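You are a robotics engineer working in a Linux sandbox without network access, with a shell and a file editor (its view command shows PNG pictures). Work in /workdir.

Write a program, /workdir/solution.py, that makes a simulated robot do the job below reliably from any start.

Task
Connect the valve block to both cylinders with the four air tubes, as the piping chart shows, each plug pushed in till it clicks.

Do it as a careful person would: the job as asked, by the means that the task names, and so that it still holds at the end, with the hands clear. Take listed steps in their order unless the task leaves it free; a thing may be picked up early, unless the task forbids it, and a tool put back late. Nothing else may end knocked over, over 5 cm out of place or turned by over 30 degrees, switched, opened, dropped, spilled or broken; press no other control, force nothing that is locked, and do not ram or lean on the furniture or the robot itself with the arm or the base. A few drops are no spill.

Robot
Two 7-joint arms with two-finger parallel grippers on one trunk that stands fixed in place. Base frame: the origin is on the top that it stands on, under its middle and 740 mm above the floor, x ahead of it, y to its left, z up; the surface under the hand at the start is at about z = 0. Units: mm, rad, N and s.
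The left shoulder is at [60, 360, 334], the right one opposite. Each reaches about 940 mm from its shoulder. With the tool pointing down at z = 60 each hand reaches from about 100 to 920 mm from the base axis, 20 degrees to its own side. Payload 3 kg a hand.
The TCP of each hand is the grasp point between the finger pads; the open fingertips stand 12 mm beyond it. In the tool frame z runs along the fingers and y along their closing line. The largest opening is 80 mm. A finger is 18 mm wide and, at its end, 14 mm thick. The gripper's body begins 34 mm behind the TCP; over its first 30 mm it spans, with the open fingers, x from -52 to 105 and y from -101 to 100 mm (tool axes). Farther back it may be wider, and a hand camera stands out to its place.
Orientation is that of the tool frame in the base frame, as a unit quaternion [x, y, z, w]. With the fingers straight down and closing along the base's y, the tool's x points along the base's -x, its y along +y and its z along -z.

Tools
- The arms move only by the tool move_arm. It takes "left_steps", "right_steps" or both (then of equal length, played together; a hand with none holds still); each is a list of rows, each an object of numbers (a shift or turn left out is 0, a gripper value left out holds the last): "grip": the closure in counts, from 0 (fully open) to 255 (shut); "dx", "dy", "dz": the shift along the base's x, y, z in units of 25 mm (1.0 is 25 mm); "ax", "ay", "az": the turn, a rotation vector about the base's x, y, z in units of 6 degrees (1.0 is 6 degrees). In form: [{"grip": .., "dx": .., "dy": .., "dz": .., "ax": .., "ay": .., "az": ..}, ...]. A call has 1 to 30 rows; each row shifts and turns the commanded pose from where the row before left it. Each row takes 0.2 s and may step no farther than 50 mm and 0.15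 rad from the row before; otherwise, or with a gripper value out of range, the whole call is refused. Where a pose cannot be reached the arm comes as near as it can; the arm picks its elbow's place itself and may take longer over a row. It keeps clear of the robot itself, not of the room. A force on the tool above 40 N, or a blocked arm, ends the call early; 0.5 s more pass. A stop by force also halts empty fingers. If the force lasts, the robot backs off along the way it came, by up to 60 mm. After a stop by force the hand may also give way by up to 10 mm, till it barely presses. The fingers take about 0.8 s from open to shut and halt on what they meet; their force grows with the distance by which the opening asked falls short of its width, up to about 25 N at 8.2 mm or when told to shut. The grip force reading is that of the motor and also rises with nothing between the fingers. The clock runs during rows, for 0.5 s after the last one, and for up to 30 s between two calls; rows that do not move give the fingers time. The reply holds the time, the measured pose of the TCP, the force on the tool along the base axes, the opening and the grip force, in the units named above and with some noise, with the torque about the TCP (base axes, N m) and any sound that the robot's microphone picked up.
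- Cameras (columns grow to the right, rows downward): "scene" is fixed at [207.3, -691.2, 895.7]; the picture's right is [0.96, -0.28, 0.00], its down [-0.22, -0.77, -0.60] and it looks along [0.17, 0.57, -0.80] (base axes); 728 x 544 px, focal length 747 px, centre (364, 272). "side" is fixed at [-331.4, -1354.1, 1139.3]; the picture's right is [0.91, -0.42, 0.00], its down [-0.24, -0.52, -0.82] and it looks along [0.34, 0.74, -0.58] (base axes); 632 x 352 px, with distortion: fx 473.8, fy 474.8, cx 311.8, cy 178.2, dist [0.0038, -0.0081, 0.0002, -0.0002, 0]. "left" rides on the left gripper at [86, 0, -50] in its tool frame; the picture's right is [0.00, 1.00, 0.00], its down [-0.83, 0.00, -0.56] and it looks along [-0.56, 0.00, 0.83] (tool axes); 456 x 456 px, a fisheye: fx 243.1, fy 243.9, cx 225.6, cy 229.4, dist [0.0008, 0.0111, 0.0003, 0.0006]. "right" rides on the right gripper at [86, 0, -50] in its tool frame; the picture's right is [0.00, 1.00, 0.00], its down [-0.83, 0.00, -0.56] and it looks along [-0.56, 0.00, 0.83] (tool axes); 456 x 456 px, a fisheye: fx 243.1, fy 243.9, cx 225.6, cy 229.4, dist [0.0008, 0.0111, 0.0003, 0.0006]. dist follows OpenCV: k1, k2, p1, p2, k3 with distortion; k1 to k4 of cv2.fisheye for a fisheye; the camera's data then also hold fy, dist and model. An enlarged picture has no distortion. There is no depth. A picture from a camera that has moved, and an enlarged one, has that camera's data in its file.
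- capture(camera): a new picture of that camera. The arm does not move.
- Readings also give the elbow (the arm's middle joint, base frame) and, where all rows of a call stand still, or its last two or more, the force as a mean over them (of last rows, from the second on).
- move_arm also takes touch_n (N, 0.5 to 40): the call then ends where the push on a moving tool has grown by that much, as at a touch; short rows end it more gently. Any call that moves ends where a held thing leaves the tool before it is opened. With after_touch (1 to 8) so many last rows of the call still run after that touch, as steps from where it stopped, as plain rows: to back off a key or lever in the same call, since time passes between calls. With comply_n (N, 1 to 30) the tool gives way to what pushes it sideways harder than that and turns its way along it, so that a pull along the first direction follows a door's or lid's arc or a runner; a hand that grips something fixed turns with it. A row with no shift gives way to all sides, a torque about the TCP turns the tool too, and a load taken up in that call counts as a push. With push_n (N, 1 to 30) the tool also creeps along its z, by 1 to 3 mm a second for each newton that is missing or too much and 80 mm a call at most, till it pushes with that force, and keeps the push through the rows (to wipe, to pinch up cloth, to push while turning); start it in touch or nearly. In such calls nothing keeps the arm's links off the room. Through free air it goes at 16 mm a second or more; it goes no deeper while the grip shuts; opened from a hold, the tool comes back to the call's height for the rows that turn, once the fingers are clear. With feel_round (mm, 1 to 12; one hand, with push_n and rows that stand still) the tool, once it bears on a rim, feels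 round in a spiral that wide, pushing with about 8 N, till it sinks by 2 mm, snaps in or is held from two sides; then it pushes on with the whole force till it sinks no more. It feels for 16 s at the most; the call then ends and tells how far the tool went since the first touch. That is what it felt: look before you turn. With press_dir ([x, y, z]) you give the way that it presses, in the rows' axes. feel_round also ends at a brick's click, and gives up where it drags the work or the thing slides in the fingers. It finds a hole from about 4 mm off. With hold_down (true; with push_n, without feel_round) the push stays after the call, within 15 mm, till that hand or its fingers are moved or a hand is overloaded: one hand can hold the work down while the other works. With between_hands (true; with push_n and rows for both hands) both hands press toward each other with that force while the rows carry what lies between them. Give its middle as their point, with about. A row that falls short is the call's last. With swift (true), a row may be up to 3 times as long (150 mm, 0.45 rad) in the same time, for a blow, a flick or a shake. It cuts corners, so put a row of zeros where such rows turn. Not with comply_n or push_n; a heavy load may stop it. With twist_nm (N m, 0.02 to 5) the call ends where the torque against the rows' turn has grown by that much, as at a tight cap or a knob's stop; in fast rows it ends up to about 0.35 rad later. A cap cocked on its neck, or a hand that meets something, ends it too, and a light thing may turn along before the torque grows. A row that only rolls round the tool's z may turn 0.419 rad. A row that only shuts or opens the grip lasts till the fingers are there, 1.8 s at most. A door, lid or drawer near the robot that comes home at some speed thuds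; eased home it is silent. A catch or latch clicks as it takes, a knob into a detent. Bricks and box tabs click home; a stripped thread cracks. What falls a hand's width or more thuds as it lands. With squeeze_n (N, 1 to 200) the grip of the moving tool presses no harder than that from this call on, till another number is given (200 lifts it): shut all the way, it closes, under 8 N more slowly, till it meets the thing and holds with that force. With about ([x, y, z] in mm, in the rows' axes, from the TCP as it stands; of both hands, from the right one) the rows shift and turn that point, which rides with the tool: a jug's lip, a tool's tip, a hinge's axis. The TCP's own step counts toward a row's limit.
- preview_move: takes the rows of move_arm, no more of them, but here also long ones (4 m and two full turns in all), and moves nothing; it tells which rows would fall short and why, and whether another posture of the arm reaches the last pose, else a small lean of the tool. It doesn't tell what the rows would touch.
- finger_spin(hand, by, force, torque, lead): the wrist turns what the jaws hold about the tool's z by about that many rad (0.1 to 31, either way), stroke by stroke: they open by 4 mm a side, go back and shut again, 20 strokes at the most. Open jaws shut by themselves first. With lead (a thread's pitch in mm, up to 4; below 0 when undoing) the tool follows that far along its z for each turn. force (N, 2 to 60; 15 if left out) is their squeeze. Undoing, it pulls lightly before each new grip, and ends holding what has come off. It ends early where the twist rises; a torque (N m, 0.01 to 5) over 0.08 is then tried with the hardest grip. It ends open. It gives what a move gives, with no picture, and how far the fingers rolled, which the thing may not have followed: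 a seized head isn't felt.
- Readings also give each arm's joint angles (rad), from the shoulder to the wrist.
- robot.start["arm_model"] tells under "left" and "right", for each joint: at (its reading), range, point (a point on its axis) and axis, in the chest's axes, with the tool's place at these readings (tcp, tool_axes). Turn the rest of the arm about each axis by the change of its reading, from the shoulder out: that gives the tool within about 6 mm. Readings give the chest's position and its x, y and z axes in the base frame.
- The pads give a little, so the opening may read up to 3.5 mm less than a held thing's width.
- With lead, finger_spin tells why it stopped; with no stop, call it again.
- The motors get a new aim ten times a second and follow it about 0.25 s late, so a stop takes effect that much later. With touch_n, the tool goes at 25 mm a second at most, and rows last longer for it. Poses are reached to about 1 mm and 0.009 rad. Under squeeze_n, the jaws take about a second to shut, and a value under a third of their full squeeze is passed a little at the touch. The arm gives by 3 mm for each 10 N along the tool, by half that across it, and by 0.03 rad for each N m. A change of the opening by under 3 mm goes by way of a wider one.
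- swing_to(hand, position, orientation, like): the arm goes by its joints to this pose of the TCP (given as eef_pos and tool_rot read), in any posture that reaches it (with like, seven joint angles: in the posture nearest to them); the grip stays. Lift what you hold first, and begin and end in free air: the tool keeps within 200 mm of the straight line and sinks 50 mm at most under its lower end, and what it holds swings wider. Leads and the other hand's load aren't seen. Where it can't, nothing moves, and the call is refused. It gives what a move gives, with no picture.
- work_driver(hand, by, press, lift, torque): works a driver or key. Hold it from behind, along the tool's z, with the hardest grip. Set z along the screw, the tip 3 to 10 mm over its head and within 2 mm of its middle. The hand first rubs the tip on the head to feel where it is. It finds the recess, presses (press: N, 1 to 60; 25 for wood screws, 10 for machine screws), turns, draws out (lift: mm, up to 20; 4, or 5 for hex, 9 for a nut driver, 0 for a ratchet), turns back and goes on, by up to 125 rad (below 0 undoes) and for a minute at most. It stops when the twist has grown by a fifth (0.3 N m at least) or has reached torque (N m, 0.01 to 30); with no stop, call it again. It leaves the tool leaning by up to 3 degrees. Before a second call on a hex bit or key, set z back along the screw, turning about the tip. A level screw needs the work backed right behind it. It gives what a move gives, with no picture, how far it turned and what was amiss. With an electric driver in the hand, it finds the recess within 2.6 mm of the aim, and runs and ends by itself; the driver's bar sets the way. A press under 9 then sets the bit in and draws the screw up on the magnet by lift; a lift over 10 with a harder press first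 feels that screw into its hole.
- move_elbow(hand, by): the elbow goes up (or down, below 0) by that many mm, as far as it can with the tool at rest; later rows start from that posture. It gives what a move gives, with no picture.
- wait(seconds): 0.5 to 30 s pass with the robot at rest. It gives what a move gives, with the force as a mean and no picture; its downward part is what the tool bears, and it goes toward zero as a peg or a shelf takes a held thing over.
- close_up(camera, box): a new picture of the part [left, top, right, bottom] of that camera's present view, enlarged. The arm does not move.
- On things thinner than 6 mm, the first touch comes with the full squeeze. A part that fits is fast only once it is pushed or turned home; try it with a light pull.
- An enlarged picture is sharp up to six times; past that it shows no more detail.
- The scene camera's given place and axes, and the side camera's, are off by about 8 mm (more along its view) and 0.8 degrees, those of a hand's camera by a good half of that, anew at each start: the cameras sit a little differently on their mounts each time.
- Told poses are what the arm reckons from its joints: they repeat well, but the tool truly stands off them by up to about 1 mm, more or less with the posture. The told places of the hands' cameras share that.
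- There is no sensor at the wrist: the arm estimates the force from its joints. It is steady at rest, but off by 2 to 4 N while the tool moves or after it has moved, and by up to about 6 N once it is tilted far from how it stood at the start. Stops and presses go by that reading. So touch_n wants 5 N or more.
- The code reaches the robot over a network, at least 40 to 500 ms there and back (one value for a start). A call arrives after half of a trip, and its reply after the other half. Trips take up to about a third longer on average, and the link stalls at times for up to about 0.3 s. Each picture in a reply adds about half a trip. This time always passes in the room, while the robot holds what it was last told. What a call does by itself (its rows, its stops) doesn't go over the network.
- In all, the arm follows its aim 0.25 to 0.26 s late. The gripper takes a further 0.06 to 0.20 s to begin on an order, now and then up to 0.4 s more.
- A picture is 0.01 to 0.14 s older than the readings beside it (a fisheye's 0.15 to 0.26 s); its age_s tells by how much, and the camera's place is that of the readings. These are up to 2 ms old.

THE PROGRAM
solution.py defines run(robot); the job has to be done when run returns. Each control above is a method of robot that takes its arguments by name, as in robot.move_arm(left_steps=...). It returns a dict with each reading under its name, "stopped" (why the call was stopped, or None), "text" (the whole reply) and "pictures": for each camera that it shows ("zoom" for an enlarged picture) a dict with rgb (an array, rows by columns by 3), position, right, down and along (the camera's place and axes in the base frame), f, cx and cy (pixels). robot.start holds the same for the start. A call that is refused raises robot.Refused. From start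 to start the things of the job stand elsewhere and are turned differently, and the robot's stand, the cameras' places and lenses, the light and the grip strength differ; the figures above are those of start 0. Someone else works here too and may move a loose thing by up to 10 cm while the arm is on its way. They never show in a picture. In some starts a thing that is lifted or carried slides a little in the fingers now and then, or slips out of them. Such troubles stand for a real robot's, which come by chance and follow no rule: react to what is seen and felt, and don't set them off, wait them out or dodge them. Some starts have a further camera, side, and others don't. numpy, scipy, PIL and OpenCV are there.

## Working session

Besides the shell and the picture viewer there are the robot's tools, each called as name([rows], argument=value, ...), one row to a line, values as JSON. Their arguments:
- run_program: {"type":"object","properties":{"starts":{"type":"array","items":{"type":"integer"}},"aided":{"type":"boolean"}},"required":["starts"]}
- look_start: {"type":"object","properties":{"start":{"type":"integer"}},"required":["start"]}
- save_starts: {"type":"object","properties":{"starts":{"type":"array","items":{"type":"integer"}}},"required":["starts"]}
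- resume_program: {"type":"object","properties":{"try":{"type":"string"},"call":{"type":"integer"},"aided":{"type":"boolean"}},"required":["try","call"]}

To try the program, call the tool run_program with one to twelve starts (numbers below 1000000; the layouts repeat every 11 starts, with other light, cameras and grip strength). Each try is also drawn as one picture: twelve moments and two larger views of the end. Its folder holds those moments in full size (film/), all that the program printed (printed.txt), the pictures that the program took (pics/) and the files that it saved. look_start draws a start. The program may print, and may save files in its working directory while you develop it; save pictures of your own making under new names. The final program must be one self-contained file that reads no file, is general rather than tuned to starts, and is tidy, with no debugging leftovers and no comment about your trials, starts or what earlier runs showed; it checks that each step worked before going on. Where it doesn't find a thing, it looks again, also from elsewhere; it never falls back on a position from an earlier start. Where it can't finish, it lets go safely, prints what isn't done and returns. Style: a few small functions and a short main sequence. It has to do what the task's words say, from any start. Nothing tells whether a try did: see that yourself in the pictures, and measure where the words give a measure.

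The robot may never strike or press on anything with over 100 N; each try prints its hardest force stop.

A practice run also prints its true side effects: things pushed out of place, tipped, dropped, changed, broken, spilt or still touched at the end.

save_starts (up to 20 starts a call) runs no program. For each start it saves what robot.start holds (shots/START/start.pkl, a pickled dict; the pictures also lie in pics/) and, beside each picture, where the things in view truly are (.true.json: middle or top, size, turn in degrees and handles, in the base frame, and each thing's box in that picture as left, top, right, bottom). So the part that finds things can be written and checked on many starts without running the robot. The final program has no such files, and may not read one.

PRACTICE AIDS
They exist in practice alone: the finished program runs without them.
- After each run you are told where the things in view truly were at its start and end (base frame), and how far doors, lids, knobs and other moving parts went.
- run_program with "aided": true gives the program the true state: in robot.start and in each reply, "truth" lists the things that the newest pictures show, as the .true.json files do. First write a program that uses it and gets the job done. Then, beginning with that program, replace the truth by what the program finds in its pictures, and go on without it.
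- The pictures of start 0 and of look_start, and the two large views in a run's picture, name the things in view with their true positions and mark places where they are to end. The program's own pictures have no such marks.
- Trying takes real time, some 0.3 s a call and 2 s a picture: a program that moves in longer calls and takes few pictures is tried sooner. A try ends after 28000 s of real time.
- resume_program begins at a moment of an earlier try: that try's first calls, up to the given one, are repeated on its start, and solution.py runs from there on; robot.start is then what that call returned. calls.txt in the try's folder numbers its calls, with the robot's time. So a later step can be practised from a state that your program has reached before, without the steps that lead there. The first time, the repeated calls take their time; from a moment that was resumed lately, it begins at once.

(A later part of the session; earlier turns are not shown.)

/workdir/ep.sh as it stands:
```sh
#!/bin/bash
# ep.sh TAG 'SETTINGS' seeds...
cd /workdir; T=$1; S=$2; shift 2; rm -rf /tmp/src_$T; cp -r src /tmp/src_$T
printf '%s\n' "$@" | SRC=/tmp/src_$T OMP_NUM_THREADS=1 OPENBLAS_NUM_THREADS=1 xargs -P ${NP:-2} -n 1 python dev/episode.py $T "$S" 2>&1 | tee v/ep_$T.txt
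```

```bash
cd /workdir && cat src/d_arm.py src/e_grip.py
```

```text
# ---------------------------------------------------------------- moving an arm

DOWN = Rotation.from_quat([0, 1, 0, 0])
LOOK = np.array([210.0, 0, 320, 0, -15])
# Postures (joint angles, the same for either arm) that keep the wrist bent and the elbow off the body.
OVER_THE_MIDDLE = [1.0, -0.1, 0.1, 2.3, 0, 1.0, 1.1]
REACHING_ACROSS = [0.7, 0.5, 0.7, 2.2, -1.5, 0.4, 1.1]
FOLDED_BACK = [2.4, 0.3, -1.0, 2.8, 2.0, 0.3, -1.6]


def pose(point, yaw, pitch):
    """A tool pose. The fingers lean by pitch toward yaw; the camera is on the other side."""
    return np.array([*point, yaw, pitch], float)


def raised(p, z):
    return np.array([p[0], p[1], z, p[3], p[4]])


def within_turn(yaw, side):
    """The same direction, counted the way that the left (1) or right (-1) wrist turns to it."""
    return wrap(yaw + 80 * side) - 80 * side


def attitude(p):
    return Rotation.from_euler("yz", [-p[4], p[3]], degrees=True) * DOWN


def row(shift=(0, 0, 0), turn=(0, 0, 0)):
    values = [*np.divide(shift, 25), *np.divide(turn, np.radians(6))]
    return dict(zip(("dx", "dy", "dz", "ax", "ay", "az"), map(float, values)))


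class Arm:
    def __init__(self, robot, side):
        self.robot, self.side, self.name = robot, side, "left" if side > 0 else "right"
        self.reply, self.sounds = robot.start, ""
        self.mount, self.block = np.zeros(6), None

    def call(self, control, **arguments):
        """Use one of the robot's controls. A refused call counts as one that stopped at once."""
        try:
            reply = getattr(self.robot, control)(**arguments)
        except self.robot.Refused:
            return {**self.reply, "stopped": "refused", "text": ""}
        self.sounds += str(reply.get("heard") or "")
        return reply

    def heard(self, sound):
        """Whether this sound has come since it was last asked for."""
        came, self.sounds = sound in self.sounds, self.sounds.replace(sound, "")
        return came

    def read(self, key):
        return np.array(self.reply[f"{self.name}_{key}"], float)

    def pose(self):
        turn = Rotation.from_quat(self.read("tool_rot"))
        yaw = within_turn(bearing(turn.apply([0, 1, 0])) - 90, self.side)
        lean = turn.apply([0, 0, 1])
        return pose(self.read("eef_pos"), yaw, np.degrees(np.arctan2(lean @ heading(yaw), -lean[2])))

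    def legs(self, poses, step, turn_step):
        """For each of these poses, the rows that lead to it from the one before."""
        at, turned = self.pose(), Rotation.from_quat(self.read("tool_rot"))
        legs = []
        for goal in poses:
            d = goal - at
            n = int(max(np.linalg.norm(d[:3]) / step, np.linalg.norm(d[3:]) / turn_step)) + 1
            turns = [turned] + [attitude(p) for p in np.linspace(at, goal, n + 1)[1:]]
            legs.append([row(d[:3] / n, (b * a.inv()).as_rotvec()) for a, b in zip(turns, turns[1:])])
            at, turned = goal, turns[-1]
        return legs

    def play(self, rows, **options):
        self.reply = self.call("move_arm", **{self.name + "_steps": rows}, **options)

    def go(self, *poses, step=40, **options):
        """Move through poses, as near to each as the arm can. Gives the reason for an early stop, or None."""
        legs = self.legs(poses, step, min(8, 2 + step / 5))
        rows = sum(legs, []) + [row()]
        for played in range(0, len(rows), 30):
            self.play(rows[played:played + 30], **options)
            short = re.search(r"out of reach.*?row (\d+)", self.reply["text"])
            if self.reply["stopped"]:
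                return self.reply["stopped"]
            if short:
                later = poses[np.searchsorted(np.cumsum([*map(len, legs)]), played + int(short[1])) + 1:]
                return self.go(*later, step=step, **options) if later else None
        return None

    def grip(self, opening):
        self.play([{"grip": int(round(255 * (1 - opening / 80)))}])
        return float(self.read("opening"))

    def can_reach(self, *poses):
        choices = (sum(self.legs(poses, step, step / 3), []) for step in (60, 90, 135, 200, 2000))
        rows = next(rows for rows in choices if len(rows) <= 30)
        return "every row is in reach" in self.call("preview_move", **{self.name + "_steps": rows})["text"]

    def drop_elbow(self):
        self.reply = self.call("move_elbow", hand=self.name, by=-60)

    def take_posture(self, p, joints):
        self.reply = self.call("swing_to", hand=self.name, position=p[:3].tolist(),
                               orientation=attitude(p).as_quat().tolist(), like=joints)

    def to_lookout(self):
        """Go to where the camera sees the whole table."""
        self.go(LOOK)
        self.take_posture(LOOK, OVER_THE_MIDDLE)

    def park(self):
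        self.go(raised(self.pose(), 450), pose([380, 380 * self.side, 600], 0, 0))

    def view(self, box=None):
        if box is None:
            return View(self.call("capture", camera=self.name)["pictures"][self.name], self.mount)
        return View(self.call("close_up", camera=self.name, box=box)["pictures"]["zoom"], self.mount)


# ---------------------------------------------------------------- holds and ways

PITCH = 20.0            # lean of the fingers on a plug, which keeps the hand off the valves
ON_PLUG = 11.5          # how far ahead of the collar's end a plug is gripped
OPENING = {"plug": 22, "tube": 14}
NEVER = 50.0            # the cost of what can't be done; a move costs about 1
HAND = np.array([(x, y, z) for y in np.linspace(-102, 102, 13)
                 for x, z in ((-20, -34), (20, -34), (-30, -60), (30, -60))]
                + [(x, y * side, z) for side in (-1, 1) for x, y, z in
                   ((-52, 16, -42), (-31, 16, -42), (72, 12, -44), (105, 12, -44), (105, 12, -80),
                    (-12, 30, -22), (12, 30, -22), (-9, 16, 12), (9, 16, 12))])
# The holds that every tube offers: a row for each end, by kind, steps from that end, and pitch.
KIND, STEPS, LEAN = (np.array([column, column]) for column in zip(
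    ("plug", 0, PITCH), ("plug", 0, 0),
    *[("tube", i, pitch) for i in range(2, LAST // 2, 2) for pitch in (PITCH, 0)],
    *[(kind, i, -38) for i in (-4, -2, 1, 3, 5, 8, 11, 14) for kind in ("rake", "shove")]))
# The shut fingers rake a tube away from the block, or shove it toward the block.
SLIDING, RAKING = LEAN < 0, KIND == "rake"
AT = np.clip([STEPS[0], LAST - STEPS[1]], 0, LAST)
OVERHANG = STEPS * TUBE_LENGTH / LAST


def on_table(point, yaw, pitch):
    """The pose(s) over a point at which the fingertips just clear the table."""
    lean = np.radians(np.abs(pitch))
    height = 12 * np.cos(lean) + 9 * np.sin(lean) + 1.3
    return np.stack([point[..., 0], point[..., 1], height, yaw, pitch], -1)


def at_port(block, port, gap, grip):
    """The pose, this far from the face, that lines up a plug which was taken with this grip."""
    return pose(block.port(port) - gap * block.inward + (grip[2] - 7) * UP, block.yaw, grip[4])


def arm_for(poses):
    """The left arm (1) works with the fingers turned to the right, and the right arm (-1) to the left."""
    return np.where(poses[..., 3] < 0, 1, -1)


def hand_points(poses, points):
    ahead, lean = heading(poses[..., 3]), np.radians(poses[..., 4:])
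    axes = [-np.cos(lean) * ahead - np.sin(lean) * UP, heading(poses[..., 3] + 90),
            np.sin(lean) * ahead - np.cos(lean) * UP]
    return poses[..., None, :3] + np.asarray(points, float) @ np.stack(axes, -2)


def reach_margin(poses):
    """Roughly how far (mm) low poses stay inside the room that the robot's own body leaves."""
    sides = arm_for(poses)
    points = hand_points(poses, [(0, y, -70) for y in range(-80, 81, 40)]
                         + [(58, 0, -70), (0, 0, -120), (0, 0, -197)])
    points = points[..., 0] + 1j * points[..., 1] * sides[..., None]
    hand, flange, wrist = points[..., :-2], points[..., -2], points[..., -1]
    return np.min([abs(hand + 11).min(-1) - 86, abs(wrist + 80) - 175,
                   abs(hand - (60 - 360j)).min(-1) - 147, abs(wrist - (60 - 360j)) - 190,
                   abs(flange - (60 + 360j)) - 290], 0)


def offsets(points, yaws, balls):
    """How far each ball lies ahead of each point, and how far to its left."""
    return [way @ balls[:, :3].T - (way * points).sum(1, keepdims=True)
            for way in (heading(yaws), heading(yaws + 90))]


def behind_tube(tube, points, yaws):
    """Where the shut fingers come down beside a tube for strokes through these points of it."""
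    (ahead, aside), (height, radius) = offsets(points, yaws, tube.balls), tube.balls[:, 2:4].T
    under_fingers = (abs(ahead) < 45) & (abs(aside) < 14 + radius / 2)
    needed = 0.8 * height + 1.25 * radius + 1.5 - ahead
    return points - (under_fingers * needed).max(1, keepdims=True) * heading(yaws)


def grips_on(tube, block):
    """The poses of a tube's holds, and which of them exist."""
    points = tube.points[AT]
    toward_end = tube.points[np.maximum(AT - 2, 0)] - tube.points[np.minimum(AT + 2, LAST)]
    yaws = wrap(bearing(toward_end) + [[0], [180]])
    exist, on_plug = np.full(KIND.shape, True), STEPS[0] <= 0
    for k, end in enumerate(tube.ends):
        if end and not end.port:
            beyond = np.where(SLIDING[k], -OVERHANG[k], ON_PLUG)[on_plug]
            points[k, on_plug], yaws[k, on_plug] = end.rear + np.outer(beyond, heading(end.yaw)), end.yaw
        else:
            exist[k] &= ~on_plug & (end is None)
    yaws[SLIDING] = block.yaw + (np.where(points[..., 1] > 0, 1, -1) * np.where(RAKING, 180, 2))[SLIDING]
    points[SLIDING] = behind_tube(tube, points[SLIDING], yaws[SLIDING])
    depth = block.local(points)[..., 0]
    exist &= depth < np.select([RAKING, SLIDING], [-12, -115], -15)
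    points -= (RAKING * np.maximum(depth + 17, 0))[..., None] * block.inward
    return on_table(points, yaws, LEAN), exist


def finger_room(kind, grips, balls):
    """How far (mm) the fingers stay, at each grip, from each of these balls."""
    plug, tube = kind[:, None] == "plug", kind[:, None] == "tube"
    ahead, aside = offsets(grips[:, :3], grips[:, 3], balls)
    high = balls[:, 2] > 16
    behind = np.where(plug | tube, -10, 4 - balls[:, 3] * 1.5) - 0.8 * high * grips[:, 4:] - ahead
    front = np.where(plug | tube, 13, 35 * high)
    width = 14 + plug * OPENING["plug"] / 2 + tube * OPENING["tube"] / 2
    room = np.maximum(np.maximum(behind, ahead - front), abs(aside) - width)
    before_plug = np.maximum(np.maximum(behind, ahead - 33), abs(aside) - 4)
    return np.where(plug, np.minimum(room, before_plug), room) - balls[:, 3] - 6 * high


def stroke_ends(start, block):
    """Where a stroke of the shut fingers can end that begins with this pose."""
    ahead, depth = heading(start[3]), block.local(start[:3])[0]
    lengths = {max(35, -(depth + gap) * (ahead @ block.inward)) for gap in (135, 180, 225)}
    return [on_table(start[:3] + length * ahead, start[3], -25) for length in lengths]


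def way_to(grip):
    return [pose([max(grip[0], 190), grip[1], 200], *grip[3:]), raised(grip, 130)]


def way_up(low, top, side):
    """The way on which a tube's long tail leaves the table with little sliding. Reversed, it lands."""
    way = [raised(low, 110)]
    for share, height in ((0.05, 0.25), (0.22, 0.44), (0.47, 0.61), (0.73, 0.74), (1, 0.85), (1, 1)):
        p = raised(low + share * (top - low), max(110, height * top[2]))
        p[0] = max(p[0], np.interp(p[2], [200, 280, 340], [168, 140, 95]))
        p[1] = side * min(side * p[1], np.interp(p[2], [200, 280, 390], [40, 70, 160]))
        if p[2] > 230 and side * p[3] < -45:
            p[1] = side * max(side * p[1], -160 - max(p[0] - 170, 0))
        way.append(p)
    return way


def way_over(grip, tail, far_from, far_to, put):
    """Lift a loose tube till its tail hangs free, and lay it down again from its far plug on."""
    side = arm_for(grip)
    lift = np.clip((grip[:2] + far_from[:2]) / 2, [170, -130], [230, 130])
    behind, aim = 0.3 * tail - 48, far_to.rear + [20 if put[2] > PORT_HEIGHT else -12, 0, 0]
    least = np.degrees(np.arccos(max((aim[0] - 100) / behind, -0.55))) if aim[0] < 100 else 0
    yaw = np.sign(far_to.yaw) * max(abs(far_to.yaw), least)
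    land = aim - behind * heading(yaw)
    up = way_up(grip, pose([*lift, tail + 30], *grip[3:]), side)
    down = way_up(put, pose([*land[:2], tail + 30], within_turn(yaw + 180, side), put[4]), side)
    return up + down[-1:] * 4 + down[::-1] + [put]


def way_across(grip, put, height):
    """Carry the free end of a tube that is fast in a port."""
    return [raised(grip, height), pose([max(grip[0], 175), grip[1], height], *grip[3:]),
            pose([max(put[0], 175), put[1], height], *put[3:]), raised(put, height), put]


# ---------------------------------------------------------------- how tubes will lie

def laid(points, doubt, port=None):
    """A tube along these points, its second end loose or in a port."""
    ends = [End(points[i] * [1, 1, 0] + 7 * UP, bearing(points[i] - points[j]))
            for i, j in ((0, 1), (LAST, LAST - 1))]
    if port:
        ends[1] = End(points[LAST], ends[1].yaw, port=port)
    return Tube(ends, points, doubt=doubt)


def straight(side, near, far):
    """A tube as an arm lays it across the table, with its ends this far ahead of the robot."""
    along = heading(side * np.degrees(np.arccos((far - near) / TUBE_LENGTH)))
    return laid([near, -196 * side, 0] + np.outer(SHARE, along) * TUBE_LENGTH, (3, 18))


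def bent(block, port, load):
    """The curve of a tube that is fast in a port, held by its free plug's friction on the table."""
    angles, bend = [0.0], 0.0
    for _ in range(LAST - 1):
        bend += load * np.sin(angles[-1] - np.radians(97)) / LAST
        angles.append(angles[-1] + bend / LAST)
    turns = np.degrees(np.array(angles[::-1]) - angles[-1]) * np.sign(PORTS[port] - PORTS[PARTNER[port]])
    steps = np.r_[[0 * UP], heading(block.yaw + 180 + turns) * TUBE_LENGTH / LAST]
    return laid((block.collar(port) + steps.cumsum(0))[::-1], (18, 0), port)


def looped(block, port):
    """Roughly the loop that a tube makes from a port to its partner."""
    a, b = block.collar(port), block.collar(PARTNER[port])
    angle = np.pi * SHARE[:, None]
    depth = (186 - 0.29 * np.linalg.norm(b - a)) * np.abs(np.sin(angle)) ** 0.7
    points = (a + b) / 2 + (a - b) / 2 * np.cos(angle) * (1 + 0.4 * np.sin(angle)) - depth * block.inward
    return Tube([End(a, block.yaw, port=port), End(b, block.yaw, port=PARTNER[port])], points)


def swept(tube, start, stop):
    """A tube after a stroke of the shut fingers. If they meet it, it swings about its farther end."""
    way, length = heading(start[3]), np.linalg.norm((stop - start)[:2])
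    (ahead,), (aside,) = offsets(start[None, :3], start[None, 3], tube.balls)
    met = (ahead > 0) & (ahead < length + 3) & (abs(aside) < 14 + tube.balls[:, 3])
    if len(tube.ports) == 2 or not met.any():
        return tube
    to_ends = cdist(tube.points[[0, LAST]], tube.balls[met, :3]).min(1)
    end = 0 if tube.ports else to_ends.argmin()
    slid = max(length - ahead[met].min() + np.interp(to_ends[end], [60, 190], [10, -25]), 0)
    reach = np.linalg.norm(tube.points - tube.points[0 if end else LAST], axis=1)
    return laid(tube.points + np.outer(reach / reach.max(), slid * way), np.roll((8, 2), end), *tube.ports)


LANES = [straight(side, near, far) for side in (1, -1) for far in (80, 105, 130, 195)
         for near in (60, 80, 100, 120, 140, 160, 200)]
```

```bash
cd /workdir && cat src/f_plan.py
```

```text
# ---------------------------------------------------------------- choosing the next move

# A pile is the tubes as (colour, tube) pairs; where two of them cross, the later one lies on top.
# A step of a plan: the tube at this place in the pile is taken by this hold, and the pile becomes this one.
# If the tube is slid and not carried, stop is where the stroke ends.
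Step = namedtuple("Step", "cost place hold pile stop", defaults=[None])
# A move for an arm: grip, go along way, then push the plug into port or let go. Goal is the hold it leads to.
Move = namedtuple("Move", "kind colour grip way port goal")
BURDEN = 0.8            # the cost of lifting a tube that another one lies on


def filled_ports(pile):
    return {port for _, tube in pile for port in tube.ports}


def next_pair(pile):
    """The colour and ports that the next loose tube goes to; none while one is half connected."""
    filled = filled_ports(pile)
    if all(PARTNER[port] in filled for port in filled):
        for colour, *ports in CHART:
            if not filled & set(ports) and any(c == colour and not tube.ports for c, tube in pile):
                return colour, ports
    return None, []


def hemmed_in(tube, others):
    """Whether a tube's free plug lies in the narrow strip between the robot's trunk and a loop."""
    plug = tube.points[:1]
    return abs(plug[0, 1]) < 150 and any(cdist(plug, loop.points).min() < 90 for loop in others if loop.ports)


def mark_obstacles(table):
    """Add to a map how high the other things stand, and the distance to the small ones, which can tip."""
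    small = cv2.morphologyEx(table.layers["brass"], cv2.MORPH_OPEN, np.ones((9, 9))) > 0.5
    bulky = cv2.morphologyEx(table.layers["filled"] * table.open * table.seen, cv2.MORPH_OPEN,
                             np.ones((41, 41))) > 0.7
    tops = np.select([bulky, small, ~table.seen], [175.0, 42.0, 55.0], -50.0)
    tops[[0, -1]] = tops[:, [0, -1]] = 55.0
    table.layers["top"] = cv2.dilate(tops, np.ones((11, 11)))
    table.layers["gap"] = cv2.distanceTransform((~small).astype(np.uint8), cv2.DIST_L2, 3)


class Planner:
    """Searches for the cheapest steps from the tubes as they are seen to the next plug's going in."""

    def __init__(self, table, block, setbacks):
        self.table, self.block, self.setbacks = table, block, setbacks
        mark_obstacles(table)
        self.lanes = [lane for lane in LANES if table.at("gap", lane.balls).min() > 30]
        self.lane_costs = np.array([lane.points[:, 0].mean() / 150 + 0.25 * (lane.points[0, 1] > 0) - 0.45
                                    for lane in self.lanes])
        self.bends = {port: [bent(block, port, load) for load in np.arange(2.25, 5.1, 0.25)]
                      for port in PORTS}
        self.loops = {port: looped(block, port) for port in PORTS}
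        for name in ("holds", "crowding", "crossing", "astray", "plugging", "in_the_way", "on_lanes"):
            setattr(self, name, functools.cache(getattr(self, name)))

    def awkwardness(self, poses):
        """The cost of low poses for their nearness to the robot, the block and other things."""
        points = hand_points(poses, HAND)
        depth, along, z = np.moveaxis(self.block.local(points), -1, 0)
        top = self.table.at("top", points)
        for front, width, height in ((-9, 255, 7), (-2, 262, 83), (1, 62, 109), (22, 62, 132)):
            top = np.maximum(top, np.where((depth > front) & (abs(along) < width), height, -50))
        margin = reach_margin(poses)
        cost = 0.4 * ramp(-margin, -20, 0) + 10 * ramp(-margin, 0, 25)
        for place, weight in self.setbacks:
            cost += weight * (abs(poses - place).max(-1) < (30 if place[4] < 0 and weight < NEVER else 12))
        return cost + NEVER * ((z < top).any(-1) | (margin < -25))

    def hazard(self, before, after):
        """The cost of a tube's sliding from one place to another near things that it could upset."""
        gaps = self.table.at("gap", np.linspace(before, np.broadcast_to(after, before.shape), 9)).min(1)
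        return max(0, min(gaps[0], 45) - gaps.min()) / 8

    def holds(self, tube):
        """The poses of a tube's holds, and what each costs whatever the other tubes do."""
        grips, exist = grips_on(tube, self.block)
        cost = self.awkwardness(grips) + NEVER * ~exist + OVERHANG / 500 * (KIND == "tube")
        if tube.ports and tube.doubt[0]:
            shifts = np.outer([-1, 1], [tube.doubt[0], 0, 0, 0, 0])[:, None]
            cost[0, :2] += 0.4 * np.minimum(self.awkwardness(grips[0, :2] + shifts), 3).sum(0)
        return grips, cost + self.hazard(tube.points, [200, 0, 0]) * ~SLIDING

    def crowding(self, tube, other):
        """For each hold on a tube, the cost of another one's being near the fingers or under the hand."""
        grips, own = self.holds(tube)
        cost, usable = np.zeros(own.shape), own < NEVER
        room = finger_room(KIND[usable], grips[usable], other.balls)
        spread = 5 + np.hypot(tube.doubt[AT[usable], None], other.balls[:, 4])
        collision = np.interp(-room / spread, [-1, 0.3, 1], [0, 4.5, 13])
        cost[usable] = (0.4 * ramp(-room, -25, -4) + collision).max(1)
        if other.ports:
            depth, along, z = np.moveaxis(self.block.local(hand_points(grips, HAND)), -1, 0)
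            for port in other.ports:
                cost += NEVER * ((depth > -46) & (abs(along - PORTS[port]) < 14) & (z < 57)).any(-1)
        return cost * np.where(SLIDING, 0.4, 1)

    def crossing(self, a, b):
        """How likely it is that two tubes lie across each other."""
        a, b = a.balls, b.balls
        spread = 5 + np.hypot(a[:, 4, None], b[:, 4])
        return ramp((a[:, 3, None] + b[:, 3] - cdist(a[:, :2], b[:, :2])) / spread, -1, 0.3).max()

    def astray(self, tube):
        """How far (mm) a loose tube reaches into the room that the loops will take up."""
        return 0 if tube.ports else max(self.block.local(tube.points)[:, 0].max() + 152, 0)

    def progress(self, pile):
        """Grows with each plug put in and each tube laid by. The tube that is next needn't be laid by."""
        strays = [colour for colour, tube in pile if self.astray(tube)]
        return 5 * len(filled_ports(pile)) - len(strays) * (strays != [next_pair(pile)[0]])

    def due(self, pile):
        """The places in the pile of the tubes that progress waits for."""
        next_colour = next_pair(pile)[0]
        needs = [(len(tube.ports) == 1, self.astray(tube) > 0, colour == next_colour and not tube.ports)
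                 for colour, tube in pile]
        return next((np.flatnonzero(need) for need in zip(*needs) if any(need)), [])

    def costs(self, pile, place):
        """The cost of each hold on the tube at this place in the pile."""
        tube = pile[place][1]
        cost = self.holds(tube)[1]
        for k, (_, other) in enumerate(pile):
            if k != place:
                burden = (k > place) * self.crossing(tube, other) * (BURDEN + 1.5 * bool(other.ports))
                cost = cost + self.crowding(tube, other) + burden * ~SLIDING
        return cost

    def plugging(self, tube, port):
        """The cost of each hold for putting its plug into a port, so that a plain loop comes of it."""
        grips = self.holds(tube)[0]
        turn = np.sign(PORTS[PARTNER[port]] - PORTS[port])
        clear_of_valves = (LEAN == PITCH) | (abs(PORTS[port]) > 170)
        in_reach = (LEAN == 0) | (arm_for(grips) * self.block.port(port)[1] > -315)
        fits = (KIND == "plug") & (grips[..., 3] * turn < 30 * bool(tube.ports)) & clear_of_valves & in_reach
        return np.where(fits, 0.1 * (LEAN == 0), NEVER)

    def in_the_way(self, other, port):
        """What another tube adds to the cost of each way in which a tube from this port may come to lie."""
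        return np.array([self.crowding(bend, other)[0, 0] for bend in self.bends[port]])

    def landing(self, port, tube, others):
        """The best new way for a tube to lie from this port, with the cost of taking its free plug then."""
        bends = self.bends[port]
        as_now = bool(tube.ports) & (cdist([bend.points[0] for bend in bends], tube.points[:1])[:, 0] < 15)
        costs = [self.holds(bend)[1][0, 0] for bend in bends] + NEVER * as_now
        costs = costs + sum(self.in_the_way(other, port) for other in others)
        return costs.min(), bends[costs.argmin()]

    def on_lanes(self, other):
        """For each lane, the cost of laying a tube there, across this one or close by its right plug."""
        def hindrance(a, b):
            plug = min(a.points[[0, LAST]], key=lambda point: point[1]) - [0, ON_PLUG, 0]
            return ramp(-cdist([plug], b.balls[:, :3]).min(), -45, -20)

        weight = 3 if other.ports else 0.8 if self.astray(other) else 0.25
        return np.array([weight * self.crossing(lane, other) + 0.5 * hindrance(lane, other)
                         + 0.5 * hindrance(other, lane) for lane in self.lanes])

    def slide(self, pile, place, hold, stop):
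        """The step in which the shut fingers slide the tube at this place, and any that they meet."""
        own = pile[place][1]
        start = self.holds(own)[0][hold]
        after = tuple((colour, swept(tube, start, stop)) for colour, tube in pile)
        cost = 0.6 + self.awkwardness(stop) + max(OVERHANG[hold] - 50, 0) / 100
        for k, ((_, tube), (_, moved)) in enumerate(zip(pile, after)):
            cost += 0.7 * (moved is not tube) + self.hazard(tube.points, moved.points)
            if tube.ports and k != place:
                cost += 1.5 * (cdist(np.linspace(start, stop, 8)[:, :2], tube.balls[:, :2]).min() < 16)
                goes_under = not RAKING[hold] and (k > place or self.crossing(own, tube) < 0.5)
                cost += 2 * goes_under * self.crossing(after[place][1], tube)
        return Step(cost, place, hold, after, stop)

    def slides(self, pile, place, costs):
        for hold in zip(*np.nonzero(SLIDING & (costs < 4))):
            for stop in stroke_ends(self.holds(pile[place][1])[0][hold], self.block):
                step = self.slide(pile, place, hold, stop)
                yield step._replace(cost=step.cost + costs[hold])

    def places(self, pile, place):
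        """Where the tube at this place can be carried, with what that adds to each hold's cost."""
        (colour, tube), (next_colour, ports) = pile[place], next_pair(pile)
        others = [other for _, other in pile if other is not tube]
        if tube.ports and PARTNER[tube.ports[0]] not in filled_ports(pile):
            yield self.plugging(tube, PARTNER[tube.ports[0]]), self.loops[PARTNER[tube.ports[0]]]
        for port in ports * (colour == next_colour and not tube.ports):
            cost, bend = self.landing(port, tube, others)
            cost = 0.8 * cost + 5 * hemmed_in(bend, others) + sum(map(self.astray, others)) / 3
            yield self.plugging(tube, port) + cost, bend
        grips = self.holds(tube)[0]
        if tube.ports:
            bend = self.landing(tube.ports[0], tube, others)[1]
            idle = np.linalg.norm((self.holds(bend)[0][0] - grips)[..., :2], axis=-1) < 15
            options = [(0.5 + 3 * ramp(OVERHANG, 80, 180) + NEVER * idle, bend)]
        else:
            costs = self.lane_costs + 0.2 * (colour == next_colour) + sum(map(self.on_lanes, others))
            options = zip(costs, self.lanes)
        arms = arm_for(grips)
        for cost, after in options:
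            puts, awkward = self.holds(after)
            if after is not tube and after not in others:
                yield 1 + cost + 0.5 * awkward[0] + NEVER * (SLIDING | (arms != arm_for(puts[0]))), after

    def carries(self, pile, place, costs):
        """The steps in which the tube at this place is carried: the best two of each sort."""
        options = [(costs + extra, after) for extra, after in self.places(pile, place)]
        colour, rest, sorts = pile[place][0], pile[:place] + pile[place + 1:], []
        for total, after in sorted(options, key=lambda option: option[0].min()):
            hold = divmod(total.argmin(), total.shape[1])
            sorts.append((hold[0], len(after.ports), self.astray(after) > 0))
            if sorts.count(sorts[-1]) <= 2:
                yield Step(total[hold], place, hold, rest + ((colour, after),))

    def steps(self, pile, depth):
        """The steps worth thinking of: at first any, later on only those that carry a tube which is due."""
        for place in self.due(pile) if depth else range(len(pile)):
            if len(pile[place][1].ports) < 2:
                costs = self.costs(pile, place)
                yield from self.carries(pile, place, costs)
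                yield from () if depth else self.slides(pile, place, costs)

    def search(self, start):
        """The first of the cheapest three steps to some progress, else one that shifts a due tube."""
        def put(cost, first, pile=None, depth=0):
            heapq.heappush(queue, (cost, next(count), depth, pile, first))

        queue, count, level = [], itertools.count(), self.progress(start)
        put(0, None, start)
        while queue:
            spent, _, depth, pile, first = heapq.heappop(queue)
            if pile is None:
                return first
            steps = [step for step in self.steps(pile, depth) if step.cost < 35]
            for step in steps:
                if self.progress(step.pile) > level and not SLIDING[step.hold]:
                    put(spent + step.cost, first or step)
                elif depth < 2:
                    put(spent + step.cost, first or step, step.pile, depth + 1)
            if depth == 1 and first.place in self.due(start):
                outlook = min([step.cost for step in steps], default=35)
                put(spent + 6 + 3 * SLIDING[first.hold] + 0.3 * outlook, first)
        return None

    def move(self, pile, step):
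        """The arm's move that makes a step."""
        (colour, tube), hold, after = pile[step.place], step.hold, step.pile[-1][1]
        kind, grip = KIND[hold], self.holds(tube)[0][hold]
        if SLIDING[hold]:
            return Move(kind, colour, grip, [step.stop], None, step.stop)
        port = next((p for p in after.ports if p not in tube.ports), None)
        goal = self.holds(after)[0][0, 0 if port else hold[1]]
        put = at_port(self.block, port, 48, grip) if port else goal + [0, 0, 4, 0, 0]
        if tube.ports:
            way = way_across(grip, put, 115 if port else min(60 + 0.4 * OVERHANG[hold], 90))
        else:
            way = way_over(grip, TUBE_LENGTH + 55 - OVERHANG[hold], tube.points[LAST * (1 - hold[0])],
                           after.ends[0 if port else 1], put)
        return Move(kind, colour, grip, way, port, goal)
```

```bash
cd /workdir && cat src/g_act.py; nproc; cat dev/episode.py; ls v/ep_*; tail -15 v/ep_e.txt
```

```text
# ---------------------------------------------------------------- looking

SURVEY = ([25, 75, 225, 275], [127, 75, 327, 275], [226, 75, 426, 275])
AIM = [128, 72, 328, 272]


def stand_back(arm):
    """Lift the hand clear and go to the lookout. If a joint is at its end, unwind the arm first."""
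    here = arm.pose()
    arm.go(*[raised(p, max(p[2], here[2])) for p in way_to(here)[::-1]])
    if arm.pose()[2] < 180:
        unwound = pose([210, 0, arm.pose()[2]], -60 * arm.side, PITCH)
        arm.go(unwound, raised(unwound, 200), step=25)
    arm.to_lookout()


def locate_block(arm):
    """Find the ports, and with them how this arm's camera sits. Gives whether that worked."""
    for aside in (0, -60, 60):
        arm.go(LOOK + [0, aside, 0, 0, 0])
        views = [arm.view()]
        block = find_block(views[0])
        if block:
            x, y = min(block.middle[0] - 75, 300), block.middle[1] / 2
            for place in ([x - 20, y, 190, 0, 0], [x, y + 70, 130, -35, 0],
                          [x, y, 110, 0, PITCH], [x, y - 70, 130, 35, 0]):
                arm.go(np.array(place))
                views.append(arm.view())
            stand_back(arm)
            fit = calibrate([view.picture for view in views], block)
            if fit:
                arm.block, arm.mount = fit
                return True
    return False


def stacked(table, pile, foreseen):
    """The pile in the order that was foreseen, put right where one colour is seen to cover the other."""
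    def place_before(pair):
        return np.argmin([cdist(pair[1].points, tube.points).min(1).mean() + 1e3 * (colour != pair[0])
                          for colour, tube in foreseen] or [0])

    pile = sorted(pile, key=place_before)
    for lower, upper in 2 * list(itertools.permutations(pile, 2)):
        a, b = (table.eye.onto(tube.points, table.z) for _, tube in (lower, upper))
        shared = a[cdist(a, np.linspace(b[:-1], b[1:], 4).reshape(-1, 3)).min(1) < 2.5]
        if lower[0] != upper[0] and len(shared) and pile.index(lower) > pile.index(upper):
            if table.at(upper[0], shared).mean() > 0.75:
                pile.remove(upper)
                pile.insert(pile.index(lower) + 1, upper)
    return tuple(pile)


def shows_plug(table, block, port):
    collar = block.collar(port) + np.outer([2, 5, 8], block.inward)
    return table.at(COLOUR[port], table.eye.onto(collar, table.z)).mean() > 0.25


def survey(arm, clicked, foreseen, aside):
    """From the lookout or beside it: a map of the table, the ports that are filled, and the pile of tubes."""
    if aside:
        arm.go(LOOK + [0, aside, 0, 0, 0])
    views = [arm.view(box) for box in SURVEY]
    table = Map(views, arm.block, 6, (-60, -500), (arm.block.middle[0] + 30, 380))
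    filled = {port for port in clicked if shows_plug(table, arm.block, port)}
    pile = [(colour, tube) for colour in ("blue", "black") for tube in
            find_tubes(table, arm.block, colour, [port for port in sorted(filled) if COLOUR[port] == colour])]
    return table, filled, stacked(table, pile, foreseen)


def aim(arm, move):
    """Look again from over a grip. Gives the grip put right, or None if the tube isn't there."""
    grip, ahead = move.grip, heading(move.grip[3])
    spot = grip[:3] * [1, 1, 0] + (7 if move.kind == "plug" else 4) * UP
    near = Map([arm.view(AIM)], arm.block, spot[2], spot[:2] - 75, spot[:2] + 75)
    if move.kind == "plug":
        for end in near.plugs(move.colour, near.open):
            shift, turn = end.rear + ON_PLUG * heading(end.yaw) - spot, wrap(end.yaw - grip[3])
            if end.score > 0.35 and np.linalg.norm(shift) < 14 and abs(turn) < 25:
                return grip + [*shift, turn, 0]
        return None
    aside, turn = (a.reshape(-1, 1) for a in np.meshgrid(np.arange(-9, 9.1, 0.5), np.arange(-20, 21, 4)))
    shifts = aside * np.cross(UP, ahead)
    lines = spot + shifts[:, None] + np.arange(-10, 11, 2)[:, None] * heading(grip[3] + turn)
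    near.layers["soft"] = blur(near.layers[move.colour], 2)
    fit = near.at("soft", lines).mean(1) - 0.005 * abs(aside[:, 0])
    return grip + [*shifts[fit.argmax()], 0, 0] if fit.max() > 0.4 else None


# ---------------------------------------------------------------- handling tubes

WIDTHS = {"plug": (12, 17.5), "tube": (2.5, 8)}
SEATED, ON_BODY, BEHIND_COLLAR = 13, 27, 55     # gaps between the face and the fingers at a plug in its port


def holding(arm, kind):
    return WIDTHS[kind][0] < arm.read("opening") < WIDTHS[kind][1]


def lower(arm, goal):
    """Bring the fingers down to a pose, feeling their way. Gives how far (mm) they stay over it."""
    if arm.pose()[2] > goal[2] + 30:
        arm.go(raised(goal, goal[2] + 25), step=25)
    for step in (3, 2):
        stopped = arm.go(goal, step=step, touch_n=8)
        if arm.pose()[2] < goal[2] + 2:
            break
        if "blocked" in str(stopped):
            arm.drop_elbow()
    return arm.pose()[2] - goal[2]


def take(arm, move):
    """Grip a tube. Gives the pose at which the fingers have it, or None."""
    if arm.go(*way_to(move.grip)):
        return None
    across = -arm.side * move.grip[1]
    if not 30 < across < 90:
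        arm.take_posture(way_to(move.grip)[-1], REACHING_ACROSS if across > 30 else FOLDED_BACK)
    arm.grip(OPENING[move.kind])
    grip = aim(arm, move)
    if grip is not None and lower(arm, grip) < 2.5:
        arm.grip(0)
        if holding(arm, move.kind):
            return arm.pose()
        arm.grip(OPENING[move.kind])
    return None


def carry(arm, kind, way):
    """Go along a way, up to its last pose but one. Gives whether the fingers still have the tube."""
    return not arm.go(*way[:-1], step=18) and holding(arm, kind)


def lay_down(arm, kind, place):
    """Let go at a place on the table or, if the arm doesn't get down there, farther out."""
    down = any(lower(arm, place + [ahead, 0, 0, 0, 0]) < 15 for ahead in (0, 40, 80))
    arm.grip(OPENING[kind] + 2)
    return down


def put_back(arm, kind, way):
    """Go back along a way, as far as the fingers have come, and let go where it began."""
    here = np.linalg.norm(np.array(way)[1:, :3] - arm.pose()[:3], axis=1).argmin() + 1
    if arm.read("opening") > WIDTHS["tube"][0]:
        arm.go(*way[here:0:-1], step=18)
        lay_down(arm, kind, way[0] + [0, 0, 3, 0, 0])


def slide(arm, move):
    """Rake or shove a tube over the table with the shut fingers. Gives whether they got down to it."""
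    if arm.go(*way_to(move.grip)):
        return False
    arm.grip(0)
    down = lower(arm, move.grip) < 6
    if down and arm.go(move.goal, step=5, touch_n=12):
        arm.go(move.goal + [0, 0, 1, 0, 0], step=5, touch_n=12)
    return down


def press_anew(arm, port, grip, gap):
    """Grip what sticks out of a port at this gap from the face and push. Gives whether it was there."""
    arm.grip(OPENING["plug"])
    arm.go(at_port(arm.block, port, gap, grip), step=5, touch_n=10)
    there = arm.grip(0) > WIDTHS["tube"][0]
    if there:
        arm.go(at_port(arm.block, port, max(gap - 22, SEATED), grip), step=2, touch_n=24)
    return there


def push_home(arm, port, grip):
    """Push the held plug into its port. Gives whether it clicked.

    If it meets the rim, the hand feels for the hole. As the plug can slide in the fingers,
    the last push is from behind its collar.
    """
    def entered():
        return "snap" in arm.sounds or arm.block.local(arm.pose()[:3])[0] > -ON_BODY

    arm.heard("snap")
    arm.go(at_port(arm.block, port, 48, grip), step=5)
    arm.go(at_port(arm.block, port, SEATED, grip), step=2, touch_n=24)
    if not entered():
        arm.play([row()] * 3, push_n=22, feel_round=6, press_dir=arm.block.inward.tolist())
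    for _ in range(2 if entered() else 0):
        press_anew(arm, port, grip, BEHIND_COLLAR)
        if "snap" in arm.sounds or not press_anew(arm, port, grip, ON_BODY):
            break
    return arm.heard("snap")


def leave_port(arm):
    arm.grip(OPENING["plug"] + 2)
    arm.go(arm.pose() - [*14 * arm.block.inward, 0, 0], step=5)


def plug_in(arm, move, grip):
    """Bring the held plug down before its port and push it in. Gives whether it clicked."""
    clicked = lower(arm, move.way[-1]) < 15 and holding(arm, "plug") and push_home(arm, move.port, grip)
    if clicked:
        leave_port(arm)
    else:
        arm.go(move.way[-1], step=5, touch_n=20)
        arm.heard("pop")
    return clicked


def perform(arm, move):
    """Make a move. Gives whether it went as meant."""
    if move.kind not in OPENING:
        return slide(arm, move)
    grip = take(arm, move)
    if grip is None:
        return False
    if carry(arm, move.kind, move.way):
        if not move.port:
            return lay_down(arm, move.kind, move.way[-1])
        if plug_in(arm, move, grip):
            return True
    put_back(arm, move.kind, [grip] + move.way)
    return False


def press_again(arm, port):
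    """Press the plug in a port once more."""
    grip = on_table(0 * UP, 0, PITCH * (arm.side * arm.block.port(port)[1] > -315))
    seat = at_port(arm.block, port, ON_BODY, grip)
    arm.go(raised(seat, 130))
    arm.grip(OPENING["plug"])
    if lower(arm, seat) < 2.5:
        if press_anew(arm, port, grip, ON_BODY):
            press_anew(arm, port, grip, BEHIND_COLLAR)
        leave_port(arm)
    arm.go(raised(arm.pose(), 130))


# ---------------------------------------------------------------- the job

class Job:
    def __init__(self, robot):
        self.arms = {side: Arm(robot, side) for side in (1, -1)}
        self.arm = None         # the one at work; the other is parked
        self.clicked = set()    # the ports in which a plug was heard to click
        self.filled = set()     # those of them in which it was seen at the last look
        self.foreseen = ()      # the pile as the last move should have left it
        self.setbacks = []      # (pose, cost) of holds that were out of reach or have been tried

    def use(self, side):
        if self.arm is not self.arms[side]:
            self.rest()
            self.arm = self.arms[side]
            self.arm.to_lookout()
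        return self.arm

    def rest(self):
        if self.arm:
            self.arm.park()
        self.arm = None

    def get_ready(self):
        for arm in self.arms.values():
            arm.park()
        return all(locate_block(self.use(side)) for side in (-1, 1))

    def choose(self, table, pile):
        """The best move whose whole way an arm can go, with that arm at hand, or None."""
        for _ in range(10):
            planner = Planner(table, self.arm.block, self.setbacks)
            step = planner.search(pile)
            if not step:
                break
            move = planner.move(pile, step)
            arm, approach = self.use(arm_for(move.grip).item()), way_to(move.grip) + [move.grip]
            if arm.can_reach(*approach, *move.way):
                self.foreseen = step.pile
                return move
            if arm.can_reach(*approach):
                self.setbacks += [(move.grip, 0.7), (move.goal, 2)]
            else:
                self.setbacks.append((move.grip, NEVER))
        return None

    def next_move(self):
        """Look, if need be from elsewhere too, and give the move to make. None when done or at a loss."""
        for aside, last_resort in ((0, False), (70, False), (-70, False), (1, True)):
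            table, self.filled, pile = survey(self.arm, self.clicked, self.foreseen, aside)
            if self.filled == set(PORTS):
                break
            if last_resort:
                self.setbacks.clear()
            move = (len(pile) == len(CHART) or last_resort) and self.choose(table, pile)
            if move:
                return move
        return None

    def secure_plugs(self):
        """After the sound of a plug coming loose, press them all in again."""
        if any([arm.heard("pop") for arm in self.arms.values()]):
            for port in sorted(self.clicked, key=PORTS.get):
                press_again(self.use(1 if self.arm.block.port(port)[1] < 0 else -1), port)
            stand_back(self.arm)

    def connect(self):
        """Look, make the best move, and so on till all the ports are filled."""
        for move in itertools.islice(iter(self.next_move, None), 70):
            done = perform(self.arm, move)
            self.setbacks.append((move.grip, 0.7 if done else 1.5))
            if done and move.port:
                self.clicked.add(move.port)
            stand_back(self.arm)
            self.secure_plugs()


def run(robot):
    job = Job(robot)
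    if job.get_ready():
        job.connect()
    job.rest()
    missing = [port for port in PORTS if port not in job.filled]
    print("Not done: no plug in " + ", ".join(missing) if missing else "All four tubes are connected.")
2
"""Whole jobs on my own tube model: python dev/episode.py TAG 'SETTINGS' SEED..."""
import pickle,sys,time,glob,os
SRC=os.environ.get('SRC','src')
exec(''.join(open(f).read() for f in sorted(glob.glob(SRC+'/[a-f]*.py'))))
sys.path.insert(0,'dev'); from sim import Sim,N
np.set_printoptions(precision=0,suppress=True,linewidth=160)
ORDER='true'; VERB=0; RANDOM=0; CAP=30; TOP=12; HOLDS=0; DROP=0
tag=sys.argv[1]; exec(sys.argv[2])
def layout(i):
    f='v/lay%d.pkl'%i
    if not os.path.exists(f):
        rd='runs/011_start0' if i==0 else 'runs/012_start%d'%i
        cal=pickle.load(open('dev/cal.pkl','rb')); block=Block(cal[i,'l'][0])
        views=[View(pickle.load(open(rd+'/l_z%d.pkl'%k,'rb'))['pic'],cal[i,'l'][1]) for k in range(3)]
        table=Map(views,block,6,(-60,-500),(350,380))
        T=[(c,t.points) for c in ('blue','black') for t in find_tubes(table,block,c,[])]
        table.eye=None; table.layers={k:table.layers[k].astype(np.float32) for k in ('brass','filled')}; del table.points
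        pickle.dump((table.__dict__,block.pose,T),open(f,'wb'))
    d,b,T=pickle.load(open(f,'rb')); table=Map.__new__(Map); table.__dict__=d
    return table,Block(b),T
def observe(S,block,t):
    ends=[]
    for e in (0,1):
        p,y,_=S.end(t,e); port=S.ports[t][e]
        ends.append(End(block.collar(port),block.yaw,port=port) if port else End(p*[1,1,0]+7*UP,y))
    return Tube(ends,S.points(t).copy())
def above(S,a,b):
    A,B=S.points(a),S.points(b); f=lambda P:np.stack([np.interp(np.linspace(0,N,120),np.arange(N+1),c) for c in P.T],-1)
    A,B=f(A),f(B); D=cdist(A[:,:2],B[:,:2]); i,j=np.unravel_index(D.argmin(),D.shape)
    return 0 if D.min()>4 else np.sign(A[i,2]-B[j,2])
def draw(S,cols,block,move,text):
    im=np.full((210,400,3),(120,165,205),np.uint8); px=lambda P:np.round(np.stack([180-np.asarray(P)[...,1]*.45,170-np.asarray(P)[...,0]*.45],-1)).astype(np.int32)
    cv2.rectangle(im,px([385,block.middle[1]+250]),px([325,block.middle[1]-250]),(170,170,170),-1)
    for c,r in (((0,0),47),((40,360),85),((40,-360),85),((240,block.middle[1]-305),13)): cv2.circle(im,px(c),int(r*.45),(230,230,230),-1)
    segs=[(P[k:k+2,2].mean(),P[k:k+2],t,2) for t in range(4) for P in [S.points(t)] for k in range(N)]
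    segs+=[(p[2],np.array([p+3*heading(y),p+36*heading(y)]),t,5) for t in range(4) for e in (0,1) for p,y,_ in [S.end(t,e)]]
    for z,P,t,w in sorted(segs,key=lambda s:s[0]): cv2.polylines(im,[px(P)],False,[(255,120,0),(255,190,90),(0,0,0),(80,60,80)][t],w,cv2.LINE_AA)
    if move: cv2.circle(im,px(move.grip),5,(0,0,255),1); cv2.circle(im,px(move.way[-1]),4,(0,160,0),1)
    cv2.putText(im,text,(3,205),0,0.45,(0,0,0),1); return im
def episode(seed):
    rng=np.random.default_rng(seed); table,block,T=layout(seed%11); cols=[c for c,_ in T]
    mu=rng.uniform(.4,.8); S=Sim(4,mid=block.middle[1],mu=mu,mut=mu); brass=np.array([240,block.middle[1]-305])
    for t in range(4): S.put(t,[(-900-30*t,-186),(-900-30*t,186)])
    order=list(rng.permutation(4))
    for t in order:
        P=T[t][1]
        while RANDOM:
            c=np.array([rng.uniform(50,305),rng.uniform(-110,95)+block.middle[1]*.5,0]); P=c+np.outer(SHARE-.5,heading(90+rng.normal(0,13)))*372
            Q=laid(P,(0,0)).balls[:,:2]
            if Q[:,0].max()<312 and Q[:,0].min()>0 and cdist(Q,[(0,0)]).min()>52 and cdist(Q,[(40,360),(40,-360)]).min()>100 and cdist(Q,[brass]).min()>30: break
        S.put(t,P,z=22); S.wait(0.5)
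    known=list(order) if ORDER=='true' else list(rng.permutation(4))
    setbacks=[]; ims=[]; hist=''; events=[]; t0=time.time(); done=False; cpu=0; states=[]
    for n in range(CAP):
        if ORDER=='true' or (ORDER=='colour' and n==0):
            wins={a:sum(above(S,a,b) for b in range(4) if b!=a and (ORDER=='true' or cols[a]!=cols[b])) for a in range(4)}
            for _ in range(3):
              for a,b in itertools.combinations(list(known),2):
                if (ORDER=='true' or cols[a]!=cols[b]) and known.index(a)<known.index(b) and above(S,a,b)>0: known.remove(a); known.insert(known.index(b)+1,a)
        if ORDER=='none': known=sorted(rng.permutation(4),key=lambda t:sum(map(bool,S.ports[t])))
        pile=tuple((cols[t],observe(S,block,t)) for t in known)
        if all(len(t.ports)==2 for _,t in pile): done=True; break
        states.append(([(c,[(e.rear,e.yaw,e.port) for e in t.ends],t.points) for c,t in pile],list(setbacks))); pickle.dump(states,open('/tmp/st_%s_%d.pkl'%(tag,seed),'wb'))
        move=None
        for _ in range(6):
            P=Planner(table,block,setbacks); c0=time.process_time(); step=P.search(pile); cpu+=time.process_time()-c0
            if not step: break
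            move=P.move(pile,step); after=step.pile[step.place if SLIDING[step.hold] else -1][1]
            if reach_margin(move.grip)>-4: break
            hist+='u'
            setbacks.append((move.grip,NEVER)); move=None
        if not move: events.append('stuck'); break
        t=known[step.place]; tube=pile[step.place][1]
        kind='F' if len(after.ports)==2 else 'S' if move.port else 'k' if move.kind=='rake' else 'v' if move.kind=='shove' else 'b' if tube.ports else 'r'
        ims.append(draw(S,cols,block,move,'%d %s c%.1f %s %s'%(n,kind,step.cost,move.kind,'-> %d,%d'%(after.ends[0].rear[0],after.ends[1].rear[0]))))
        before=[S.points(k).copy() for k in range(4)]; S.film=[]
        if kind in 'kv':
            S.rake(move.grip,move.way[0])
        else:
            balls=np.concatenate([o.balls for _,o in pile if o is not tube and len(o.ports)<2]+[np.array([[9e3,0,0,0,0]])])
            if finger_room(np.array([move.kind]),move.grip[None],balls).min()<rng.normal(-1,1.5):
                hist+='x'; setbacks.append((move.grip,1.5)); continue
            way=[w.copy() for w in move.way]
            if kind in 'rS':
                off=rng.normal(-12 if kind=='S' else 15 if after.ends[1].rear[0]<180 else 0,15)
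                for w,k in zip(way[7:],[1,1,1,1,1,1,.7,.45,.2]): w[0]+=off*k
            S.grab(t,move.grip); known.remove(t); known.append(t)
            if DROP and rng.random()<DROP and hist.count('D')<3:
                cut=rng.integers(1,len(way)); S.go(*way[:cut]); S.release(None); S.wait(1.0); kind='D'; events.append('D%d:%d/%d'%(n,cut,len(way)))
            else:
                S.go(*way[:-1]); S.go(way[-1],step=5)
                if move.port: S.go(at_port(block,move.port,21.5,move.grip),step=3)
                S.release(move.port)
        hist+=kind; setbacks.append((move.grip,0.7))
        far=max(np.linalg.norm(S.points(k)-before[k],axis=1).max() for k in range(4) if k!=t)
        if far>90 and kind not in 'kv': hist+='!'
        pts=np.array([p for _,ps in S.film for p in ps]).reshape(-1,3); pts=pts[pts[:,2]<45]
        if cdist(pts[:,:2],[brass]).min()<14: events.append('brass@%d'%n)
        if min(S.points(k)[:,0].min() for k in range(4))<-60: events.append('edge@%d'%n)
        if not np.isfinite(S.d.qpos).all() or S.d.qpos[2]>0.9: events.append('nan'); break
    ims.append(draw(S,cols,block,None,'end'))
    while len(ims)%5: ims.append(0*ims[0])
    cv2.imwrite('v/E%s_%d.png'%(tag,seed),np.vstack([np.hstack(ims[j:j+5]) for j in range(0,len(ims),5)]))
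    print(tag,seed,'L%d'%(seed%11),'ok' if done else 'FAIL',n,hist,*events[:6],'%.0fs cpu %.0f'%(time.time()-t0,cpu),flush=True)
def show(seed,n):
    table,block,T=layout(seed%11); st,sb=pickle.load(open('/tmp/st_%s_%d.pkl'%(tag,seed),'rb'))[n]
    pile=tuple((c,Tube([End(r,y,port=p) for r,y,p in E],P)) for c,E,P in st); P=Planner(table,block,sb)
    for c,t in pile: print(c,[e.port or (*e.rear[:2].round().astype(int).tolist(),int(e.yaw)) for e in t.ends],'astray'*int(P.astray(t)>0))
    for s in sorted(P.steps(pile,0),key=lambda s:s.cost)[:TOP]:
        a=s.pile[s.place if SLIDING[s.hold] else -1][1]; g=P.holds(pile[s.place][1])[0][s.hold]
        print('%.1f'%s.cost,s.place,KIND[s.hold],STEPS[s.hold],g,'own %.1f all %.1f m %d'%(P.holds(pile[s.place][1])[1][s.hold],P.costs(pile,s.place)[s.hold],reach_margin(g)),[e.port or e.rear[:2].round().astype(int).tolist() for e in a.ends],P.progress(s.pile)-P.progress(pile))
    for pl in P.due(pile):
        g,own=P.holds(pile[pl][1]); c=P.costs(pile,pl)+NEVER*SLIDING
        for h in np.dstack(np.unravel_index(np.argsort(c,axis=None),c.shape))[0][:HOLDS]:
            h=tuple(h); print('   hold',pl,KIND[h],STEPS[h],g[h],'own %.1f all %.1f m %d'%(own[h],c[h],reach_margin(g[h])))
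        for s in sorted(P.carries(pile,pl,P.costs(pile,pl)),key=lambda s:s.cost)[:HOLDS]: print('   carry %.1f'%s.cost,STEPS[s.hold],g[s.hold],[e.port or e.rear[:2].round().astype(int).tolist() for e in s.pile[-1][1].ends],P.progress(s.pile)-P.progress(pile))
    s=P.search(pile); print('best',s and (s.cost,s.place,KIND[s.hold]))
for s in sys.argv[3:]: show(*map(int,s.split(':'))) if ':' in s else episode(int(s))
v/ep_b.txt
v/ep_c.txt
v/ep_d.txt
v/ep_e.txt
v/ep_n.txt
v/ep_o.txt
v/ep_p.txt
v/ep_q.txt
v/ep_r.txt
v/ep_s.txt
v/ep_t.txt
e 216 L7 ok 15 rkDSFSFSDDvFrSF D2:18/19 D8:2/5 D9:1/5 99s cpu 7
e 205 L7 ok 13 rkrSFDSFSFrSF D5:8/19 109s cpu 8
e 227 L7 ok 15 DrkrSFSFSDkFDSF D0:4/19 D9:4/5 D12:13/19 66s cpu 6
e 206 L8 ok 23 krkrDrvSFSFrDvSDvrbkFSF D4:17/19 D12:17/19 D15:2/5 130s cpu 13
```

```bash
cd /workdir && cat v/ep_e.txt | head -20; (timeout 560 ./ep.sh f "CAP=45; ORDER='colour'; DROP=0.25" 200 201 202 203 204 205 206 207)
```

```text
e 216 L7 ok 15 rkDSFSFSDDvFrSF D2:18/19 D8:2/5 D9:1/5 99s cpu 7
e 205 L7 ok 13 rkrSFDSFSFrSF D5:8/19 109s cpu 8
e 227 L7 ok 15 DrkrSFSFSDkFDSF D0:4/19 D9:4/5 D12:13/19 66s cpu 6
e 206 L8 ok 23 krkrDrvSFSFrDvSDvrbkFSF D4:17/19 D12:17/19 D15:2/5 130s cpu 13
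f 200 L2 ok 18 rrkDDSFvSFvDkrSFSF D3:1/19 D4:17/19 D11:15/19 166s cpu 14
f 201 L3 ok 27 rkrvvkr!DrkrvSFDrSFvrDSFvrSF D7:10/19 D14:1/19 D20:5/19 256s cpu 34
f 202 L4 ok 20 rrkvrDrSDkFrDSFrSFSF D5:6/19 D8:3/5 D12:10/19 193s cpu 16
f 203 L5 ok 18 krkrSDvDkFSFrSFvSF D5:1/5 D7:4/5 135s cpu 11
f 205 L7 ok 13 rkrSFDSFSFrSF D5:8/19 160s cpu 9
```

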